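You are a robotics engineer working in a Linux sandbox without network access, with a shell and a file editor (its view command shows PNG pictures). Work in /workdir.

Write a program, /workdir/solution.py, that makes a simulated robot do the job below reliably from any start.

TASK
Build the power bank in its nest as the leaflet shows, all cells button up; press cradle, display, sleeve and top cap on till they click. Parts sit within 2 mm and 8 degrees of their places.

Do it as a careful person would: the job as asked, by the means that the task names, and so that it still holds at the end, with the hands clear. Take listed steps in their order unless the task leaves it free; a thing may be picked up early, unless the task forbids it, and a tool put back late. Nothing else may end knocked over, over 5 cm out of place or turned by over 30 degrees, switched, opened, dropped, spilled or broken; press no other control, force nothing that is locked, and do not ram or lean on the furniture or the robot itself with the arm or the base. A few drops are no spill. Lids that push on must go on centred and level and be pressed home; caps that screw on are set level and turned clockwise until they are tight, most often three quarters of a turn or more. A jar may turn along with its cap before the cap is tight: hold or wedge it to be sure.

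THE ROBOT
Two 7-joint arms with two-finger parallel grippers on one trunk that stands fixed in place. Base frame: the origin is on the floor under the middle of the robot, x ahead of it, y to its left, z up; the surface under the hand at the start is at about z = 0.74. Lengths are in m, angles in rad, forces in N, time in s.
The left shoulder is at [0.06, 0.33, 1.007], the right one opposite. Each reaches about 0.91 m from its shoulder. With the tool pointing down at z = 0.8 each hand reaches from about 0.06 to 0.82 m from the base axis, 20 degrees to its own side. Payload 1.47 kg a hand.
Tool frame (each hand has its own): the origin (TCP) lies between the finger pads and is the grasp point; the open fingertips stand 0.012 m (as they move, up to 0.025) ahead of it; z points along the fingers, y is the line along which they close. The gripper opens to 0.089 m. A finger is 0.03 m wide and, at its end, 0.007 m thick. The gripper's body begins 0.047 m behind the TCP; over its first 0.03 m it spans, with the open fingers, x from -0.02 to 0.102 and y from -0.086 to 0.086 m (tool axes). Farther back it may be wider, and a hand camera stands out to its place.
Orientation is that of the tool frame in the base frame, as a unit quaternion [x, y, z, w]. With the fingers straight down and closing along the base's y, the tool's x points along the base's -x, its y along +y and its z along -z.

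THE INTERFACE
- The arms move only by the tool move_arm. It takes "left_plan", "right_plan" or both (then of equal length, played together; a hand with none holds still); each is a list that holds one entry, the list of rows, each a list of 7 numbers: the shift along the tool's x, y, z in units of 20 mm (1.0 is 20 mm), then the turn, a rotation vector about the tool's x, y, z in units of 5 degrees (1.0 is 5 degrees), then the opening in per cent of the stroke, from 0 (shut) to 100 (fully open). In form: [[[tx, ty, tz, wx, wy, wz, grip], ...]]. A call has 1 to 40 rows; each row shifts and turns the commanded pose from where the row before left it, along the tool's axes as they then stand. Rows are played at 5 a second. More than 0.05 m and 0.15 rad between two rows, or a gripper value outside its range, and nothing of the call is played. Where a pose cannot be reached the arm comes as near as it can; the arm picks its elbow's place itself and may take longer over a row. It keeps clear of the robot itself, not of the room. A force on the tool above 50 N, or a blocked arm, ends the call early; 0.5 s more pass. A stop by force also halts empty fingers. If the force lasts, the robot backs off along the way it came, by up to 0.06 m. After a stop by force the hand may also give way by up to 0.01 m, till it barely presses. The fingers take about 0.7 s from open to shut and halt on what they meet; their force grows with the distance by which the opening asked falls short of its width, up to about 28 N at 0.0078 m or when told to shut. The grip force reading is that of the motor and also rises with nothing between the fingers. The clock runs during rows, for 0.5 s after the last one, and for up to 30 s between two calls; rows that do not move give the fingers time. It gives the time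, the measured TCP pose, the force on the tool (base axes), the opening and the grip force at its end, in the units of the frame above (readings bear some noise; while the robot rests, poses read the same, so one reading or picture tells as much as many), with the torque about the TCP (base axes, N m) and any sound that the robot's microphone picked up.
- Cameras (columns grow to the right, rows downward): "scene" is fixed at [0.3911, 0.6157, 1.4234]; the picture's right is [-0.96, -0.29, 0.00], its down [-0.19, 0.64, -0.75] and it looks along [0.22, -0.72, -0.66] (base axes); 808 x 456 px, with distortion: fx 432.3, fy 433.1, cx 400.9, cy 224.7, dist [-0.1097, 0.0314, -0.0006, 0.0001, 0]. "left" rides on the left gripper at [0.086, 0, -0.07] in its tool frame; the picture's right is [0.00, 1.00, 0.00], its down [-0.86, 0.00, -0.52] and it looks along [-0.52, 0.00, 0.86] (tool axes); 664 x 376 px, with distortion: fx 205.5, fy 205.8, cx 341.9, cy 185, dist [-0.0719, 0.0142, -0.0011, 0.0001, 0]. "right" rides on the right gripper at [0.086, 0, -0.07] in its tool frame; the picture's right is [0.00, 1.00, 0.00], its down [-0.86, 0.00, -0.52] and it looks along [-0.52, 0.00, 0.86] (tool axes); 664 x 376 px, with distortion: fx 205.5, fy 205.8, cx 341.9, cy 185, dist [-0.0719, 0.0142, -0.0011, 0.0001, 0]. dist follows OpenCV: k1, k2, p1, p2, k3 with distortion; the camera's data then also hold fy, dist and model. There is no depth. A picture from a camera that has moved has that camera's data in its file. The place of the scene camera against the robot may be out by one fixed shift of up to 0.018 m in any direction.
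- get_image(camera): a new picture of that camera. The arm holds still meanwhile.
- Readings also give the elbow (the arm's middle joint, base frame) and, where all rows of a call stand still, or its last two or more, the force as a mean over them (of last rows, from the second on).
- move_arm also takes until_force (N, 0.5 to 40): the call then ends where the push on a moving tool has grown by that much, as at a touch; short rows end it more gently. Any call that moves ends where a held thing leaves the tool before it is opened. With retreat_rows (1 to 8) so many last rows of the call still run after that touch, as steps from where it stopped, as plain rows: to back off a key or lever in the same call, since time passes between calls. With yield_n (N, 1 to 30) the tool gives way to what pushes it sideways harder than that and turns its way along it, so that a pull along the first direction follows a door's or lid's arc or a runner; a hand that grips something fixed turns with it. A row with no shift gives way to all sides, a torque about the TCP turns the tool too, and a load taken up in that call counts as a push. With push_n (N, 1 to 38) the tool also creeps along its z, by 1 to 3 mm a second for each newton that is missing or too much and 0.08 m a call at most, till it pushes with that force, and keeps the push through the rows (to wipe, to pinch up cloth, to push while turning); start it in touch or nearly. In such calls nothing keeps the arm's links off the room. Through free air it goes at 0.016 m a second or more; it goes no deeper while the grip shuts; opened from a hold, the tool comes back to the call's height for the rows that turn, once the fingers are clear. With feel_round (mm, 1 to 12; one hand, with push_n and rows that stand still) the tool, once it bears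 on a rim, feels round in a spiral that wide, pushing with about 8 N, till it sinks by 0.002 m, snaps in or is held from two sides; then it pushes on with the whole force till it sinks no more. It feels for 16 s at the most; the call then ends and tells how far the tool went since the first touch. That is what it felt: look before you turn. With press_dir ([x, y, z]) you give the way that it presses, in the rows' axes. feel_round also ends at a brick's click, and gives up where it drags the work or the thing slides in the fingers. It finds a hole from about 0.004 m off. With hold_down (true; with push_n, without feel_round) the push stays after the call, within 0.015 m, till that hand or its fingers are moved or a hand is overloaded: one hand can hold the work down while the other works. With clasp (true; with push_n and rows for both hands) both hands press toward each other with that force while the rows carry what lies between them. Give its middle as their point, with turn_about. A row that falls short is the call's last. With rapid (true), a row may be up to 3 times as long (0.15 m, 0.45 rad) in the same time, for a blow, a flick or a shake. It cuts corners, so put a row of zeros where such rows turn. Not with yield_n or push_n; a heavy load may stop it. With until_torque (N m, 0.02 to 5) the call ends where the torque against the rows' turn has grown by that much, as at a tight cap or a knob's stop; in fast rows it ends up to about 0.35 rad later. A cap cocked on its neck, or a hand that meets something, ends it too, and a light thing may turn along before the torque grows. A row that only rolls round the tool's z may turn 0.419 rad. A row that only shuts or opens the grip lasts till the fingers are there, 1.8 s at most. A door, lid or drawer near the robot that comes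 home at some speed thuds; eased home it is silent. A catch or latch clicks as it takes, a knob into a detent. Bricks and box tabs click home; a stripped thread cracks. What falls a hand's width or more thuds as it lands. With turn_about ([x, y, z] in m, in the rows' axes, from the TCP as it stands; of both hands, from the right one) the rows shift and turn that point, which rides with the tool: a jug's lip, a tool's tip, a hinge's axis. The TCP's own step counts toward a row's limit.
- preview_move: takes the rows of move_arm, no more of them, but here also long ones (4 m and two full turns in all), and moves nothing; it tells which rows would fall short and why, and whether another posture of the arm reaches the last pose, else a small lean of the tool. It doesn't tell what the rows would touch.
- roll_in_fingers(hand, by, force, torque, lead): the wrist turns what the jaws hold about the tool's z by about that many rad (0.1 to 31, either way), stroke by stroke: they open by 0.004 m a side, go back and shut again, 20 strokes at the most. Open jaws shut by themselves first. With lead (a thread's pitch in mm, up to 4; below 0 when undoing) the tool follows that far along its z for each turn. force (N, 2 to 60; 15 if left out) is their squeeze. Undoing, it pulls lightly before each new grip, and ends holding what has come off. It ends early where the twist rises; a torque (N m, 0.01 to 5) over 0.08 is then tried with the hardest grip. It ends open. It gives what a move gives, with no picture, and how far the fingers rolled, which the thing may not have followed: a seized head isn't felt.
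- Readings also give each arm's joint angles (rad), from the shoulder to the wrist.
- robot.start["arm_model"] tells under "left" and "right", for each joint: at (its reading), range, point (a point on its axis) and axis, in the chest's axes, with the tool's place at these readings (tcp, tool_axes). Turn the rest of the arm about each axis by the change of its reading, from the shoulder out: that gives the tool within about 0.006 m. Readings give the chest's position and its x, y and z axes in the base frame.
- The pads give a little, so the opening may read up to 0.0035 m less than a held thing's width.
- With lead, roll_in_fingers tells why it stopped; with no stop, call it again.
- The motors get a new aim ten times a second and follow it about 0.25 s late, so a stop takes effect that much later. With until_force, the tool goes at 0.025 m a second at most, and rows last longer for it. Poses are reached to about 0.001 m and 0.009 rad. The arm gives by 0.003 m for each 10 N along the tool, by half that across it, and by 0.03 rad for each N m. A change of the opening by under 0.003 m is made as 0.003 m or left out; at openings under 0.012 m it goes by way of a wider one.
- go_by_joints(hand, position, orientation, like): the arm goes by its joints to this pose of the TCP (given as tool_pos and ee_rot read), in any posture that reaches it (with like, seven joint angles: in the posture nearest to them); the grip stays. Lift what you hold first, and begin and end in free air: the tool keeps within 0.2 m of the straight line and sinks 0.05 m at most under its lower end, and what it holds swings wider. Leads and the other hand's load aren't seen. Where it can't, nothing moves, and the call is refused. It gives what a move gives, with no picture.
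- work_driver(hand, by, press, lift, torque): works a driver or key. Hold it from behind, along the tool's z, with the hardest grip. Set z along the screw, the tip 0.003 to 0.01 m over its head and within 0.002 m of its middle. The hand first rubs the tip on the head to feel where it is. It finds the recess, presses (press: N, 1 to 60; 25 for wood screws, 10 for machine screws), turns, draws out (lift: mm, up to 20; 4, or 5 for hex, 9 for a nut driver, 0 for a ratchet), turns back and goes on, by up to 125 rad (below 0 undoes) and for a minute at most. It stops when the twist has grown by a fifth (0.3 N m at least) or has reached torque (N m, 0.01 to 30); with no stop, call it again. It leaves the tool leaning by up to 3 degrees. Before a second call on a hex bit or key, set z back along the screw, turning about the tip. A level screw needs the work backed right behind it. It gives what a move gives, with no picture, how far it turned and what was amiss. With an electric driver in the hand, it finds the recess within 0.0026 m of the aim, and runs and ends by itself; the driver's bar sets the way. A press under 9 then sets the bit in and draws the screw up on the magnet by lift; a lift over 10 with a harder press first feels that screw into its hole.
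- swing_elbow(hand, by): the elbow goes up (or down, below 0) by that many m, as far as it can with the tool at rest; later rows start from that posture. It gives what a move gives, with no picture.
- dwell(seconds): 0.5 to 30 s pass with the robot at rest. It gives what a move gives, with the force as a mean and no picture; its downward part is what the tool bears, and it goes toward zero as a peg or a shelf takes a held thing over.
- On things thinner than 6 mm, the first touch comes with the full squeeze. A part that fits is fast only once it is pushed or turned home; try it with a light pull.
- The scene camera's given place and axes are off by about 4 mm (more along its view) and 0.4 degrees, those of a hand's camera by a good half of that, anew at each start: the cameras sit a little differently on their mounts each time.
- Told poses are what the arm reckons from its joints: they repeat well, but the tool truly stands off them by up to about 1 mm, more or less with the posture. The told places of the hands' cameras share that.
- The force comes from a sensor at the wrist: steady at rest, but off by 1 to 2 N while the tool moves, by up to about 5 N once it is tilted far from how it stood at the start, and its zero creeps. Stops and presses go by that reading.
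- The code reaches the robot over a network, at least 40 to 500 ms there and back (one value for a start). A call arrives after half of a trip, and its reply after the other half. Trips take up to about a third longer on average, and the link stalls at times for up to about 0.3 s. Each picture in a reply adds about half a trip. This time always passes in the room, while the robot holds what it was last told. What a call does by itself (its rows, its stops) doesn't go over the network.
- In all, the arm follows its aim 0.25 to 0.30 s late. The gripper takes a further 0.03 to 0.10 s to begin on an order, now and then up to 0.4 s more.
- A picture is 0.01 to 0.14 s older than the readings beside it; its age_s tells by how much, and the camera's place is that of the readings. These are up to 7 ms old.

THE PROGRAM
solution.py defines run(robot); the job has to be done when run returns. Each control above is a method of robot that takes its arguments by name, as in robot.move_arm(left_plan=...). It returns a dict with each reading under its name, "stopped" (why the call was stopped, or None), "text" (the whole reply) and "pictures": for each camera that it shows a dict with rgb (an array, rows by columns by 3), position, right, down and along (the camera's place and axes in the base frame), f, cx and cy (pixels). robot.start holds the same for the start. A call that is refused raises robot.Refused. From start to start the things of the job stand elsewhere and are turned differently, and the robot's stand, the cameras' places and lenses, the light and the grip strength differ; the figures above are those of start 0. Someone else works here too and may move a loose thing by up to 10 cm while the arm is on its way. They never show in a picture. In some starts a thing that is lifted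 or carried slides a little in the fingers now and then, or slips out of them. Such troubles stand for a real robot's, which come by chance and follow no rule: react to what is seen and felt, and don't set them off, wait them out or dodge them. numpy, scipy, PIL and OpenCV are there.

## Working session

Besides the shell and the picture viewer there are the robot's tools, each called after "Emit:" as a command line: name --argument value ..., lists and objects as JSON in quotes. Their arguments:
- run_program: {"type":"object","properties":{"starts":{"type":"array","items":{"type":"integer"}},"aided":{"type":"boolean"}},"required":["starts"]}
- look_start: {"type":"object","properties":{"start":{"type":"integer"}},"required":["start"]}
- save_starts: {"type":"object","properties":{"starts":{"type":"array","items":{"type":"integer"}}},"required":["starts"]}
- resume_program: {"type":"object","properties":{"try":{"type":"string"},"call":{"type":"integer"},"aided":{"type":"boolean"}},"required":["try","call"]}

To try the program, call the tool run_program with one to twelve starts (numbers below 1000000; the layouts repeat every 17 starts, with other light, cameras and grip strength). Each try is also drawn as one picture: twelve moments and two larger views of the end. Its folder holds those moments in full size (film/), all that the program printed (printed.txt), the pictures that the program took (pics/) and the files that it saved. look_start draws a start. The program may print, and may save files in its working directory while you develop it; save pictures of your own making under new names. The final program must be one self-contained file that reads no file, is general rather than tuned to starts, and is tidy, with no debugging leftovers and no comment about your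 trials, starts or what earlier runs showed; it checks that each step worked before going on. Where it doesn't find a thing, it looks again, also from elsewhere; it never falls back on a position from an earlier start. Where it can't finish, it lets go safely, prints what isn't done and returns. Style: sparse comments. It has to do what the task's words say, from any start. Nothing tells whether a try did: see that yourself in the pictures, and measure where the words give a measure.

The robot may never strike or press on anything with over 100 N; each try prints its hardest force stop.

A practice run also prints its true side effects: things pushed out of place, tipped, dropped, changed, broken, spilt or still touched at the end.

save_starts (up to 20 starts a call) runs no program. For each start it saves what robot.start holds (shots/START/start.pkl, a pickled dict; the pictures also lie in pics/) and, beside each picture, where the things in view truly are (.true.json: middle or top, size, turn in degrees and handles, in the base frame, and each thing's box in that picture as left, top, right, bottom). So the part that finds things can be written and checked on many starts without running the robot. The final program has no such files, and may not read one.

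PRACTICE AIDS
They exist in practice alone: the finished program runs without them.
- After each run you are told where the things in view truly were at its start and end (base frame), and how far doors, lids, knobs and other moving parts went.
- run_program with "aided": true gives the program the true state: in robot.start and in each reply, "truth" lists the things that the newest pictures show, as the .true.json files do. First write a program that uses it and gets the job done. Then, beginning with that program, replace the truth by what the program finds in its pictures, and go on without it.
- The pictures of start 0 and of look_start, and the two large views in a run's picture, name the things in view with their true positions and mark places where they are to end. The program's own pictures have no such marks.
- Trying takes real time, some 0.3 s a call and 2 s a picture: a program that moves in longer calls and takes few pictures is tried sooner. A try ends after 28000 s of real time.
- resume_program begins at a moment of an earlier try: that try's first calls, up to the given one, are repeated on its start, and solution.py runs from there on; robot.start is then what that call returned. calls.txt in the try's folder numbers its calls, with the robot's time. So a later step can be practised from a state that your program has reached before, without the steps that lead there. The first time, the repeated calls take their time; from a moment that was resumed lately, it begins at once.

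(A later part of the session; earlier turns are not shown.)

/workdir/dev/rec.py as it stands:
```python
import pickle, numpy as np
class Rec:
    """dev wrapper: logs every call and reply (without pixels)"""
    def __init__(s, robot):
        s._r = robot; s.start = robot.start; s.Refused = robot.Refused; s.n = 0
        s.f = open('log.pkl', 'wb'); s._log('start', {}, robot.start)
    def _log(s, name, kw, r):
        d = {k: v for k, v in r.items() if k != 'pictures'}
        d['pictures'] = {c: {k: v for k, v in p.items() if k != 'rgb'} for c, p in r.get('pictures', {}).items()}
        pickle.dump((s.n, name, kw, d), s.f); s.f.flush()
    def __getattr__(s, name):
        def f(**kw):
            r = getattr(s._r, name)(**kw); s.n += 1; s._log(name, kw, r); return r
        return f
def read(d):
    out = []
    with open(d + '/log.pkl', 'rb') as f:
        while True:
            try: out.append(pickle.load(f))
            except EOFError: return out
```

```bash
cd /workdir && ls -la . src dev && wc -l src/*.py && cat dev/hdr.py dev/mk.sh
```

```text
.:
total 104
drwxr-xr-x  8 agent agent  4096 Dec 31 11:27 .
drwxr-xr-x 22 root  root   4096 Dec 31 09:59 ..
drwxr-xr-x  4 agent agent  4096 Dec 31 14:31 dev
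drwxr-xr-x  2 agent agent  4096 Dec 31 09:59 pics
drwxr-xr-x 33 agent agent  4096 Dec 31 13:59 runs
drwxr-xr-x 19 agent agent  4096 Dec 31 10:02 shots
-rw-r--r--  1 agent agent 71375 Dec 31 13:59 solution.py
drwxr-xr-x  2 agent agent  4096 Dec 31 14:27 src
drwxr-xr-x  3 agent agent  4096 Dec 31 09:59 start0

dev:
total 232
drwxr-xr-x 4 agent agent 4096 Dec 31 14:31 .
drwxr-xr-x 8 agent agent 4096 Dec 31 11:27 ..
drwxr-xr-x 2 agent agent 4096 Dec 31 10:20 __pycache__
-rw-r--r-- 1 agent agent  819 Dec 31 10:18 an1.py
-rw-r--r-- 1 agent agent 1122 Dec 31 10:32 an2.py
-rw-r--r-- 1 agent agent 2152 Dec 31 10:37 an3.py
-rw-r--r-- 1 agent agent  406 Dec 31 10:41 an4.py
-rw-r--r-- 1 agent agent 1919 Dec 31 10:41 an5.py
-rw-r--r-- 1 agent agent 2088 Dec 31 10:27 arm0.py
-rw-r--r-- 1 agent agent 3166 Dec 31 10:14 base0.py
-rw-r--r-- 1 agent agent 3728 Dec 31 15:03 bench0.pkl
-rw-r--r-- 1 agent agent 3728 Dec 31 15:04 bench1.pkl
-rw-r--r-- 1 agent agent 3728 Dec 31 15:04 bench10.pkl
-rw-r--r-- 1 agent agent 3728 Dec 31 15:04 bench11.pkl
-rw-r--r-- 1 agent agent 3728 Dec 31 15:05 bench12.pkl
-rw-r--r-- 1 agent agent 3728 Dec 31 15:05 bench13.pkl
-rw-r--r-- 1 agent agent 3728 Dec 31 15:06 bench14.pkl
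-rw-r--r-- 1 agent agent 3728 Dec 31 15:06 bench15.pkl
-rw-r--r-- 1 agent agent 3728 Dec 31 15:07 bench16.pkl
-rw-r--r-- 1 agent agent 3728 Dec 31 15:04 bench2.pkl
-rw-r--r-- 1 agent agent 3728 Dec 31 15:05 bench3.pkl
-rw-r--r-- 1 agent agent 3728 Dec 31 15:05 bench4.pkl
-rw-r--r-- 1 agent agent 3728 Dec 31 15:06 bench5.pkl
-rw-r--r-- 1 agent agent 3728 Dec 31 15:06 bench6.pkl
-rw-r--r-- 1 agent agent 3728 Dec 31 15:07 bench7.pkl
-rw-r--r-- 1 agent agent 3728 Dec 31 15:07 bench8.pkl
-rw-r--r-- 1 agent agent 3728 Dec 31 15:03 bench9.pkl
-rw-r--r-- 1 agent agent 2469 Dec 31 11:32 cal1.py
-rw-r--r-- 1 agent agent  769 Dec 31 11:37 cal2.py
-rw-r--r-- 1 agent agent  954 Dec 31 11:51 cal3.py
-rw-r--r-- 1 agent agent  931 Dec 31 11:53 cal4.py
-rw-r--r-- 1 agent agent 1067 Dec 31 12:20 calls.py
-rw-r--r-- 1 agent agent 2076 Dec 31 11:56 col1.py
-rw-r--r-- 1 agent agent 1438 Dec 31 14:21 compl.py
-rw-r--r-- 1 agent agent 1085 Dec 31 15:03 det.py
-rw-r--r-- 1 agent agent  859 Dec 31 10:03 geo.py
-rw-r--r-- 1 agent agent 2468 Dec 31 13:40 hdr.py
-rw-r--r-- 1 agent agent   62 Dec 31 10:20 last.sh
-rw-r--r-- 1 agent agent  855 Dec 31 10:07 leaf.py
-rwxr-xr-x 1 agent agent  223 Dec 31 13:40 lg.sh
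-rw-r--r-- 1 agent agent 6379 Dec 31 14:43 lib.py
-rwxr-xr-x 1 agent agent  502 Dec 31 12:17 mk.sh
-rw-r--r-- 1 agent agent  666 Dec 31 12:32 obs.py
-rw-r--r-- 1 agent agent 4827 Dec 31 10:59 param_parts.py
-rw-r--r-- 1 agent agent 7774 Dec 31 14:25 param_parts2.py
-rw-r--r-- 1 agent agent 1661 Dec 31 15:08 plan1.py
-rw-r--r-- 1 agent agent  867 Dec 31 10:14 rec.py
-rw-r--r-- 1 agent agent  401 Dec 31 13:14 show.py
-rw-r--r-- 1 agent agent  940 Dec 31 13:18 slips.py
drwxr-xr-x 2 agent agent 4096 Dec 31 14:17 src_v1
-rw-r--r-- 1 agent agent  581 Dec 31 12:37 st.py
-rw-r--r-- 1 agent agent  409 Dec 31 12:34 sub.py
-rw-r--r-- 1 agent agent  906 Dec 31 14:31 top.py
-rw-r--r-- 1 agent agent  451 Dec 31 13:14 truth.py
-rw-r--r-- 1 agent agent 3847 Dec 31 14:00 tune2.py

src:
total 100
drwxr-xr-x 2 agent agent  4096 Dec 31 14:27 .
drwxr-xr-x 8 agent agent  4096 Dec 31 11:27 ..
-rw-r--r-- 1 agent agent  2444 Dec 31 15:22 a_core.py
-rw-r--r-- 1 agent agent  3481 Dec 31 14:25 b_mesh.py
-rw-r--r-- 1 agent agent  7202 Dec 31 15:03 c_parts.py
-rw-r--r-- 1 agent agent 13365 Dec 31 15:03 d_vision.py
-rw-r--r-- 1 agent agent  7694 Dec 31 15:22 e_arm.py
-rw-r--r-- 1 agent agent 15703 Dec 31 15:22 f_find.py
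-rw-r--r-- 1 agent agent  9917 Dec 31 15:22 g_plan.py
-rw-r--r-- 1 agent agent 22558 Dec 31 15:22 h_build.py
  100 src/a_core.py
   85 src/b_mesh.py
  154 src/c_parts.py
  234 src/d_vision.py
  146 src/e_arm.py
  283 src/f_find.py
  169 src/g_plan.py
  413 src/h_build.py
 1584 total

import sys, os, pickle, time, traceback; sys.path.insert(0, '/workdir/dev')
from rec import Rec
np.set_printoptions(precision=2, suppress=True, linewidth=250)
cv2.setNumThreads(1)
DEV = {}
def log(*a):
    with open('dev.txt', 'a') as f: print('%4d %5.0f' % (DEV['r'].n, time.process_time()), *a, file=f)
def save(b, i):
    ts = b.bench.things
    pickle.dump(dict(call=DEV['r'].n, i=i, bench={k: v.T if k == 'leaflet' else v for k, v in vars(b.bench).items() if k != 'things'}, things=[dict(vars(t), kind=t.kind.name) for t in ts], stack=[ts.index(t) for t in b.stack],
        arms=[dict(mount=a.mount, aim=a.aim, jaws=a.jaws, chain=vars(a.chain)) for a in b.arms], parked=[a in b.parked for a in b.arms]), open('state%d.pkl' % i, 'wb'))
    log('======== STEP', i, STEPS[i].kind.name if i < len(STEPS) else 'end')
def restore(b, f):
    s = pickle.load(open(f, 'rb')); K = {k.name: k for k in KINDS}
    b.bench = Bench.__new__(Bench); vars(b.bench).update(s['bench']); b.bench.things = []; b.bench.leaflet = Thing(LEAFLET, b.bench.leaflet)
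    for d in s['things']:
        t = Thing(K[d['kind']], d['T']); vars(t).update(dict(d, kind=t.kind)); b.bench.things.append(t)
    b.stack = [b.bench.things[i] for i in s['stack']]
    if '011_' in f:
        n = b.stack[0]; n.T = shift(*n.T[:2, 3], b.bench.table + MAT) @ spin('z', yaw_of(n.T))
        b.bench.all(DISPLAY)[0].T = shift(.724, .284, b.bench.table + MAT) @ spin('z', 171)
        for t, st in zip(b.stack[1:], STEPS): t.T = b.seat(st)
    for a, d, p in zip(b.arms, s['arms'], s['parked']):
        a.mount, a.aim, a.jaws = d['mount'], d['aim'], d['jaws']; vars(a.chain).update(d['chain'])
        if p: b.parked.add(a)
    DEV['r'].n = s['call']
    return s['i']
_observe = Builder.observe
def observe(self, thing, pictures, *a, **k):
    m = _observe(self, thing, pictures, *a, **k)
    with open('obs.pkl', 'ab') as f: pickle.dump(dict(call=DEV['r'].n, kind=thing.kind.name, T0=thing.T, T=m.T, score=m.score, who=sys._getframe(1).f_code.co_name, mounts={a.hand: a.mount for a in self.arms}, others=[(t.kind.name, t.T) for t in self.bench.things if t is not thing]), f)
    return m
Builder.observe = observe
def begin(robot, state=None):
    if 'arm_model' not in robot.start: robot.start['arm_model'] = pickle.load(open('/workdir/shots/0/start.pkl', 'rb'))['arm_model']
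    DEV['r'] = robot = Rec(robot); b = Builder(robot)
    if state: return b, restore(b, state)
    b.take_stock(); return b, 0
#!/bin/bash
# mk.sh [state file] [last step]
cd /workdir; cat src/*.py dev/hdr.py > solution.py
S=${1:-}; [ -n "$S" ] && S=/workdir/$S && python3 -c "import pickle;print('call',pickle.load(open('$S','rb'))['call'])"
cat >> solution.py <<F
def run(robot):
    b, first = begin(robot, '$S')
    try:
        for i in range(first, ${2:-18}):
            save(b, i); b.build(STEPS[i])
        save(b, i + 1)
    except Exception:
        log(traceback.format_exc()); print(traceback.format_exc()[-300:])
F
```

```bash
cd /workdir && cat src/h_build.py
```

```text
# ---------------------------------------------------------------- the job

# In mm: the place in the frame of the support, the heights above it at which the part meets a rim, the height under
# which it is surely in, and the height from which it may be let slide home.
Step = collections.namedtuple('Step', 'kind support place rims seated drop')
STEPS = [Step(PLATE, BASE, (0, 0, 9.8), (3,), 3.2, 2),
         Step(CRADLE, BASE, (0, 0, 9.8), (4,), 2.4, 0),
         *[Step(CELL, CRADLE, (x, y, 2.8), (65, 25), 19, 15) for x, y in SITES],
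         Step(SPACER, CRADLE, (0, 0, 59), (9,), 2, 0),
         *[Step(BAR, SPACER, (0, y, 8.8), (11, 2), 1, 0) for y in (PITCH / 2, -PITCH / 2)],
         Step(BOARD, SPACER, (0, 0, 16.7), (3,), 1.4, 0),
         Step(DISPLAY, BOARD, (6, 0, 1.7), (2.5,), 2.2, 0),
         Step(BUTTON, BOARD, (28.9, 0, 1.7), (2.5,), 1.1, 0),
         Step(SLEEVE, SPACER, (0, 0, -59), (79, 28), 4, 0),
         Step(CAP, SLEEVE, (0, 0, 78), (4,), 2.6, 0)]
CLICKING = (CRADLE, DISPLAY, SLEEVE, CAP)
# Places (x, y to the hand's own side) and pitches from which each hand looks over the table, in two rounds.
OUTLOOKS = (((0.42, 0.3, -10), (0.66, 0.3, -15), (0.66, 0.1, -15), (0.42, 0.1, -10)),
            ((0.34, 0.22, 0), (0.52, 0.38, -10), (0.68, 0.2, -25), (0.54, 0.18, -10), (0.54, 0.02, -10)))


class Builder:
    def __init__(self, robot):
        self.arms = [Arm(robot, 'left'), Arm(robot, 'right')]
        self.bench, self.nest, self.stack, self.parked = None, None, [], set()

    # ---- moving about

    def clear_of_all(self, arm, tool):
        points = gripper_corners(tool, 0.0)
        if arm.load:
            points = np.r_[points, apply(tool @ arm.held, arm.load.kind.shape.corners)]
        ceiling = self.bench.ceiling(arm.load) if self.stack else 0.83
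        return raised(tool, max(0, ceiling - points[:, 2].min()))

    def travel(self, arm, tool, jaws=None):
        """Goes over everything to this pose, or to as far above it as is safe."""
        self.park(self.arms[arm is self.arms[0]])
        self.parked.discard(arm)
        self.fly(arm, tool, jaws)

    def park(self, arm):
        if arm not in self.parked:
            self.fly(arm, downward((0.33, 0.33 * arm.side, 1.0), 100 * arm.side), None)
            self.parked.add(arm)

    def fly(self, arm, tool, jaws):
        start, end = self.clear_of_all(arm, arm.aim), self.clear_of_all(arm, tool)
        if norm(rotvec(inv(start) @ end)) < 0.3 and norm(end[:3, 3] - start[:3, 3]) < 0.12 and abs(arm.joints[2]) < 0.15:
            return arm.go(start, start, end, jaws=jaws)
        joints, first, sag = arm.chain.solve(end, 0.015), arm.chain.solve(start, 0.015), 0
        if joints is None:
            raise Trouble('a pose is out of reach')
        if first is not None:
            way = [arm.chain.forward(first + share * (joints - first))[0] for share in np.linspace(0, 1, 9)]
            sag = max(0, max(self.clear_of_all(arm, T)[2, 3] - T[2, 3] for T in way) - 0.005)
        if start[2, 3] + sag > arm.aim[2, 3] + 0.003:
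            arm.go(raised(start, sag))
        arm.by_joints(raised(end, sag), joints)
        arm.go(end, jaws=jaws)

    def hover(self, arm, tool, point, distance, jaws=None):
        """Goes to a pose turned like the tool from which the camera looks steeply down on the point."""
        for slant, height in ((0.35, 1), (0.7, 1), (1.0, 1), (1.0, 0.8), (0.0, 1), (0.0, 0.8)):
            ray = unit(slant * (tool @ CAMERA)[:3, 2] + (1 - slant) * tool[:3, 2])
            view = pose(point - height * distance * ray - (tool @ CAMERA)[:3, 3]) @ tool
            view[:3, 3] += ray / min(ray[2], -0.6) * (self.clear_of_all(arm, view)[2, 3] - view[2, 3])
            view = self.clear_of_all(arm, view)
            leaflet = apply(self.bench.leaflet.T, dots(LEAFLET))
            if arm.chain.solve(view) is not None and clearance(view, STROKE, leaflet) > 0.015 and self.bench.has_room_for(view):
                return self.travel(arm, view, jaws)
        self.travel(arm, tool, jaws)

    # ---- looking

    def survey(self, outlooks):
        pictures = {}
        for arm in sorted(self.arms, key=lambda arm: arm in self.parked):
            for x, y, pitch in outlooks:
                self.travel(arm, downward((x, y * arm.side, 0.92), 180, pitch), None if arm.jaws == STROKE else STROKE)
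                pictures[arm.look()] = arm
        return pictures

    def calibrate(self, arm, pictures, nest_views=()):
        """Finds how the camera sits on its mount, from the open fingers and from opposite views of the nest."""
        fingers = []
        for picture in pictures:
            whole, picture.hand = picture.hand, apply(picture.tool, Shape(linkage_faces(picture.opening)).quads)
            match = fit(Shape(finger_faces(picture.opening)), picture.tool, [picture], (4, 4, 4, 0.3, 0.3, 0.3))
            fingers.append(offsets(CAMERA @ inv(picture.frame) @ match.T))
            picture.hand = whole
        fingers = twist(np.median(fingers, 0) * UNITS)
        seen = [CAMERA @ inv(picture.frame) @ self.observe(self.nest, [picture], (3, 3, 3, 1, 1, 1)).T
                for picture in nest_views]

        def misfit(x):
            error = twist(x * UNITS)
            nests = [picture.tool @ error @ T for picture, T in zip(nest_views, seen)]
            return np.concatenate([x / (3, 3, 3, 0.2, 0.2, 0.2),
                                   offsets(error @ fingers) / (0.12, 0.04, 0.15, 0.12, 0.3, 0.1),
                                   *(offsets(inv(a) @ b) / (0.15, 0.15, 1, 0.4, 0.4, 1)
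                                     for a, b in zip(nests, nests[1:]))])

        arm.mount = twist(least_squares(misfit, np.zeros(6)).x * UNITS) @ CAMERA
        log('calibrate', arm.hand, offsets(arm.mount @ inv(CAMERA)), quiet=True)
        for picture in (*pictures, *nest_views):
            picture.frame = picture.tool @ arm.mount

    def get_ready(self):
        """Calibrates the cameras and finds the nest and all the parts."""
        pictures = self.survey(OUTLOOKS[0])
        own = {arm: [picture for picture in pictures if pictures[picture] is arm] for arm in self.arms}
        for arm in self.arms:
            self.calibrate(arm, own[arm])
        pictures = list(pictures)
        self.bench = Bench(pictures)
        self.find_all(pictures)
        if NEST in self.bench.missing():
            raise Trouble('the nest is not to be seen')
        self.nest, = self.bench.all(NEST)
        self.nest.T = self.nest.T @ spin('z', 180 * (self.nest.T[1, 0] > 0))
        for arm in sorted(self.arms, key=lambda arm: arm in self.parked):
            views = []
            for yaw in (90, 270):
                self.travel(arm, downward(self.nest.T[:3, 3] + 0.1 * UP, yaw) @ shift(-0.05))
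                views.append(arm.look())
            self.calibrate(arm, own[arm], views)
            self.nest.T = levelled(self.observe(self.nest, views, (3, 3, 3, 0, 0, 1)).T)
            log('nest', arm.hand, self.nest.T[:3, 3] / MM, round(yaw_of(self.nest.T), 2))
        self.bench.table = self.nest.T[2, 3] - MAT
        for thing in self.bench.things:
            thing.T = self.bench.settled(thing.kind, thing.T)
        self.bench.stands = [apply(thing.T, dots(kind)) for kind in ON_STANDS for thing in self.bench.all(kind)]
        self.stack = [Thing(BASE, self.nest.T)]
        self.bench.things += self.stack

    def find_all(self, pictures, hunches=()):
        self.bench.search_all(pictures, hunches)
        if self.bench.missing():
            log('missing', [kind.name for kind in self.bench.missing()])
            self.bench.search_all([*pictures, *self.survey(OUTLOOKS[1])], hunches)

    def review(self, step):
        """Empties the hands and finds the loose things anew."""
        self.put_aside()
        pictures = list(self.survey(OUTLOOKS[0]))
        hunches = [thing for thing in self.bench.things if thing not in (self.nest, *self.stack)]
        if any(thing.lost and norm((thing.middle - self.nest.middle)[:2]) < 0.06 for thing in hunches):
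            hunches += [Thing(step.kind, raised(self.seat(step), rim * MM)) for rim in (0, step.rims[-1])]
        self.bench.things = [self.nest, *self.stack]
        self.find_all(pictures, hunches)

    def observe(self, thing, pictures, leeway, starts=(), pivot=None):
        near = [other for other in self.bench.things if other is not thing and norm(other.middle - thing.middle) < 0.16]
        starts = starts or [thing.T]
        matches = [fit(thing.kind.shape, T, pictures, leeway, cover=quads_of(near), pivot=pivot) for T in starts]
        for match, T in zip(matches, starts):
            match.T = match.T @ spin('z', 0 if thing.kind.period else -yaw_of(inv(T) @ match.T))
            match.score -= 0.02 * (T is not starts[0])
        return best_of(matches)

    def sight(self, thing, grasp):
        """Looks closely at a loose thing; tells whether it lies as the grasp was planned for."""
        arm, kind, before = grasp.arm, thing.kind, thing.T
        self.hover(arm, thing.T @ grasp.hold, thing.top, 0.12, grasp.opening)
        pictures, flat = [arm.look()], self.bench.lies_flat(kind, thing.T)
        if not flat or tilt_of(arm.aim) < 150:
            self.travel(arm, thing.T @ grasp.hold)
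            pictures.append(arm.look())
        starts = [thing.T] + [kind.turned(thing.T, turn) for turn in LOOK_ALIKES.get(kind, ())]
        match = self.observe(thing, pictures, (4, 4, 0.2, 0, 0, 5) if flat else (4, 4, 2, 6, 6, 6), starts)
        if match.score < 0.8 * kind.good:
            starts = [shift(x, y) @ T for x, y in circle(0, 0, 0.007, 5) for T in starts]
            match = best_of([match, self.observe(thing, pictures, (4, 4, 1, 4, 4, 10), starts)])
        log('sight', kind.name, round(float(match.score), 2), offsets(inv(before) @ match.T), apply(match.T, kind.shape.middle) / MM, tilt_of(match.T).round(1), len(pictures))
        doubted = sum(norm(decoy.middle - thing.middle) < 0.008 for decoy in self.bench.decoys)
        if match.score < (0.7 - 0.15 * doubted) * kind.good:
            self.bench.decoys.append(thing)
            raise Trouble(f'the {kind.name} is not where it was seen')
        thing.T = self.bench.settled(kind, match.T) if flat else levelled(match.T)
        change = offsets(inv(before @ grasp.hold) @ thing.T @ grasp.hold)
        return norm(change[:3]) < 6 and norm(change[3:]) < 10

    def check_load(self, arm, picture):
        """Corrects the pose of what the hand holds, which may have slid in the fingers."""
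        thing, pads = arm.load, picture.tool @ shift(z=tip_ahead(arm.opening) - 4 * MM)
        thing.T = picture.tool @ arm.held
        firm, slid = (self.observe(thing, [picture], leeway, pivot=pads)
                      for leeway in ((0.5, 0.25, 0.15, 1, 0.6, 0.3), (5, 0.4, 5, 2, 10, 1)))
        thing.T = slid.T if slid.score > firm.score + 0.03 else firm.T
        log('in hand', thing.kind.name, round(float(firm.score), 2), offsets(inv(pads) @ firm.T @ inv(picture.tool @ arm.held) @ pads), *(('SLID', round(float(slid.score), 2), offsets(inv(pads) @ slid.T @ inv(picture.tool @ arm.held) @ pads)) if thing.T is slid.T else ()))
        arm.held = inv(picture.tool) @ thing.T

    def seat(self, step):
        support, = (thing for thing in self.stack if thing.kind is step.support)
        return support.T @ pose(np.multiply(step.place, MM))

    def track(self, step, pictures):
        """Corrects where the step's support stands, with all that is on it."""
        upper = self.stack[[thing.kind for thing in self.stack].index(step.support):]
        T = upper[0].T
        whole = Shape([(corners, thing.kind.name + shade) for thing in upper for corners, (_, shade)
                       in zip(apply(inv(T) @ thing.T, thing.kind.shape.quads) / MM, thing.kind.shape.faces)])
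        others = [thing for thing in self.bench.things if thing not in upper and norm(thing.middle - T[:3, 3]) < 0.25]
        match = fit(whole, T, pictures, (2, 2, 0.2, 0, 0, 1), cover=quads_of(others), rounds=6)
        log('track', step.support.name, round(float(match.score), 2), offsets(inv(T) @ match.T)[[0, 1, 2, 5]], offsets(inv(self.nest.T) @ match.T)[[0, 1, 5]])
        if match.score < 0.15:
            raise Trouble(f'the {step.support.name} is not to be seen in the nest')
        correction = shift(*match.T[:2, 3], T[2, 3]) @ spin('z', yaw_of(match.T)) @ inv(T)
        for thing in upper:
            thing.T = correction @ thing.T

    def inspect(self, arm, step, thing):
        """Looks at a part that was let go, if need be from above too; tells whether it is in its place."""
        pictures, top = [], shift(z=thing.kind.size[2])
        for heights in ((0,), (0, 4, 10, 16, 22)):
            thing.T = self.seat(step)
            if pictures:
                self.hover(arm, arm.aim, thing.top, 0.13)
            pictures.append(arm.look())
            self.track(step, pictures)
            seat = self.seat(step)
            match = self.observe(thing, pictures, (1, 1, 1.5, 3, 3, 3), [raised(seat, h * MM) for h in heights])
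            thing.T, error = match.T, offsets(inv(seat @ top) @ match.T @ top)
            log('inspect', thing.kind.name, round(float(match.score), 2), error)
            if match.score > 0.5 * thing.kind.good and max(norm(error[:2]), abs(error[2]), norm(error[3:]) / 3) < 1.8:
                return True
        return False

    # ---- handling

    def pick(self, thing, grasp):
        arm, tool = grasp.arm, thing.T @ grasp.hold
        away = backed_off(tool, grasp.opening, thing.kind, thing.T)
        above = self.clear_of_all(arm, away)
        arm.go(above, above, away)
        arm.move(tool, stride=0.004, until_force=5)
        miss = offsets(inv(tool) @ arm.T) * (1, 0, 1, 0, 1, 0)
        reached = norm(miss[:3]) < 2
        if reached:
            arm.move(jaws=0)
        log('gripped', round(arm.opening / MM, 1), miss[[0, 2]], offsets(inv(tool) @ arm.T)[:3], arm.force)
        if not reached or abs(arm.opening - grasp.width) > 1.3 * MM + 0.01 * grasp.width:
            arm.go(away, jaws=grasp.opening)
            raise Trouble(f'the {thing.kind.name} was missed')
        miss = offsets(inv(tool) @ arm.T) * (1, 0, 1, 0, 1, 0)
        arm.load, arm.held, arm.width = thing, inv(grasp.hold @ twist(miss * UNITS)), arm.opening

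    def release(self, arm, gap):
        thing, arm.load = arm.load, None
        thing.T = arm.T @ arm.held
        away = backed_off(arm.aim, arm.opening + gap, thing.kind, thing.T)
        arm.go(away, self.clear_of_all(arm, away), jaws=arm.opening + gap, stride=0.02)

    def set_down(self, arm, goal):
        thing = arm.load
        self.travel(arm, goal @ inv(arm.held))
        self.check_load(arm, arm.look())
        tool = goal @ inv(arm.held)
        arm.go(self.clear_of_all(arm, tool), raised(tool, 0.015))
        arm.move(raised(tool, -0.004), stride=1.2 * MM, until_force=2)
        log('set down', offsets(inv(tool) @ arm.T)[:3], arm.force)
        self.release(arm, 0.011)
        thing.T = goal

    def put_aside(self):
        for arm in [arm for arm in self.arms if arm.load]:
            planner, hold = Planner(self.bench, [arm], arm.load, arm.T @ arm.held), inv(arm.held)
            places = planner.free_places(levelled(pose(R=planner.T[:3, :3]), 60))
            self.set_down(arm, min(places, key=lambda T: min(planner.strain(arm, T, hold), 100)
                                   + min(planner.crowding(raised(T, 4 * MM), hold, arm.width + 0.006, MM), 50)))

    def lower(self, arm, step, home):
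        """Lowers the part to its place, feeling for the way at a rim; tells whether it went in."""
        def height(T):
            return (T[2, 3] - home[2, 3]) / MM

        points, end = Planner(self.bench, self.arms, arm.load).points, -4
        if step.kind is CELL:
            end = next((h for h in range(2, step.drop)
                        if clearance(raised(home, h * MM), arm.opening + 0.004, points) > 1.5 * MM), step.drop)
        for _ in step.rims:
            heights = [height(arm.aim)]
            while heights[-1] > end:
                near = any(-4 < heights[-1] - rim < 5 for rim in (*step.rims, 0))
                heights.append(max(end, heights[-1] - (1.3 if near else 4.5)))
            arm.move(*(raised(home, h * MM) for h in heights), until_force=3)
            log('lower', (arm.T[:3, 3] - home[:3, 3]) / MM, arm.force)
            before = height(arm.T)
            if before < step.seated:
                return True
            arm.feel()
            log('FEEL', (arm.T[:3, 3] - home[:3, 3]) / MM, arm.force, arm.stopped[28:70])
            if height(arm.T) < step.seated + 0.6 or height(arm.T) > before - 1.5:
                break
            home = raised(arm.aim, -height(arm.aim) * MM)
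        return height(arm.T) < step.seated + 0.6

    def insert(self, arm, step, turn):
        def home():
            return self.seat(step) @ turn @ inv(arm.held)

        clicks, start = arm.clicks, (step.rims[0] + 4) * MM
        for x, y in [(0, 0)] + circle(0, 0, 0.8 * MM, 3):
            top = np.r_[self.seat(step)[:2, 3], max(thing.top[2] for thing in self.stack)]
            self.hover(arm, home(), top, 0.14)
            picture = arm.look()
            self.check_load(arm, picture)
            self.track(step, [picture])
            above = self.clear_of_all(arm, raised(home(), start))
            arm.go(above, above, raised(home(), start))
            self.check_load(arm, arm.look())
            if self.lower(arm, step, shift(x, y) @ home()):
                if step.kind in CLICKING and arm.clicks == clicks:
                    arm.push(36, home()[2, 3] - 3 * MM)
                return arm.clicks > clicks
            arm.go(raised(arm.aim, home()[2, 3] + start - arm.aim[2, 3]), stride=0.005)
        raise Trouble(f'the {step.kind.name} does not go in')

    def press(self, arm, step, thing):
        """Presses a part home with the fingertips; tells whether it got there."""
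        kind, clicks = step.kind, arm.clicks
        opening = 0.039 if kind is SLEEVE else 0.0
        top = np.r_[thing.top[:2], self.seat(step)[2, 3] + (0.0104 if kind is SPACER else kind.size[2])]
        tool = downward(top + tip_ahead(opening) * UP, yaw_of(self.nest.T) + 90 + 90 * arm.side)
        self.travel(arm, tool, opening)
        arm.move(raised(tool, -0.004), stride=2 * MM, until_force=3)
        log('TOUCH', (arm.T[:3, 3] - tool[:3, 3]) / MM, arm.force)
        gap = (arm.T[2, 3] - tool[2, 3]) / MM
        if kind in CLICKING and gap < step.seated + 1 and arm.clicks == clicks:
            arm.push(41, tool[2, 3] - 3 * MM)
        elif kind not in CLICKING and 1 < gap < step.seated + 3:
            arm.push(20, tool[2, 3])
        return arm.clicks > clicks if kind in CLICKING else abs(arm.T[2, 3] - tool[2, 3]) < 1.5 * MM

    # ---- the steps

    def plan(self, step):
        """A part for this step and a grasp that brings it to its place or, failing that, to a better place."""
        goals = [self.seat(step) @ spin('z', yaw) for yaw in range(0, 360, step.kind.period or 45)]
        loose = [thing for thing in self.bench.all(step.kind) if thing not in self.stack]
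        for thing in sorted(loose, key=lambda thing: norm(thing.middle - self.nest.middle) + (tilt_of(thing.T) > 20)):
            planner = Planner(self.bench, self.arms, thing)
            grasp = planner.best(goals, step.drop * MM) if tilt_of(thing.T) < 50 else None
            if not grasp or grasp.cost > 10:
                detour = planner.stand_up()
                then = detour and Planner(self.bench, self.arms, thing, detour.goal).best(goals, step.drop * MM)
                if then and (not grasp or then.cost < grasp.cost - 6):
                    return thing, detour, False
            if grasp:
                return thing, grasp, True
            if detour := planner.lay_down():
                return thing, detour, False
        raise Trouble(f'the {step.kind.name} ' + ('cannot be taken hold of' if loose else 'is not to be seen'))

    def advance(self, step):
        """One go at a step; tells whether the part is in its place by now."""
        thing, grasp, direct = self.plan(step)
        arm, turn = grasp.arm, inv(self.seat(step)) @ grasp.goal
        log('grasp', arm.hand, 'direct' if direct else 'STAGE', round(grasp.cost, 1), grasp.hold[:3, 3] / MM, round(180 - tilt_of(thing.T @ grasp.hold)), round(grasp.width / MM))
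        if not self.sight(thing, grasp):
            return False
        self.pick(thing, grasp)
        if not direct:
            self.set_down(arm, grasp.goal)
            return False
        done = self.insert(arm, step, turn)
        self.release(arm, 0.004)
        if step.kind not in CLICKING:
            done = self.inspect(arm, step, thing)
        seat = self.seat(step)
        if not done and step.kind in (*CLICKING, CELL, SPACER) and norm(thing.middle[:2] - seat[:2, 3]) < 3 * MM:
            done = self.press(arm, step, thing)
        if not done:
            raise Trouble(f'the {step.kind.name} is not home')
        error = offsets(inv(seat) @ thing.T) * (1, 1, 0, 0, 0, 1) * (step.kind in (PLATE, SPACER, BAR, BOARD))
        thing.T = seat @ twist(error * UNITS)
        self.stack.append(thing)
        return True

    def build(self):
        """Works through the steps, looking over the table again after each mishap."""
        mishaps, goes, in_doubt = 0, 0, False
        while len(self.stack) <= len(STEPS) and mishaps < 6 and goes < 16:
            goes += 1
            try:
                if not self.stack:
                    self.get_ready()
                step = STEPS[len(self.stack) - 1]
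                if in_doubt:
                    self.review(step)
                in_doubt = False
                log.save(self)
                if self.advance(step):
                    mishaps = goes = 0
            except Trouble as trouble:
                print(f'{trouble}; looking again')
                log('TROUBLE', trouble)
                mishaps, in_doubt = mishaps + 1, True


def run(robot):
    builder = Builder(robot)
    for action in (builder.build, builder.put_aside, *(functools.partial(builder.park, arm) for arm in builder.arms)):
        try:
            action()
        except Exception as error:
            log.trace()
            print(f'stopped: {error!r}')
    left = [step.kind.name for step in STEPS[max(len(builder.stack) - 1, 0):]]
    print('not done: ' + ', '.join(left) if left else 'the power bank is built')
```

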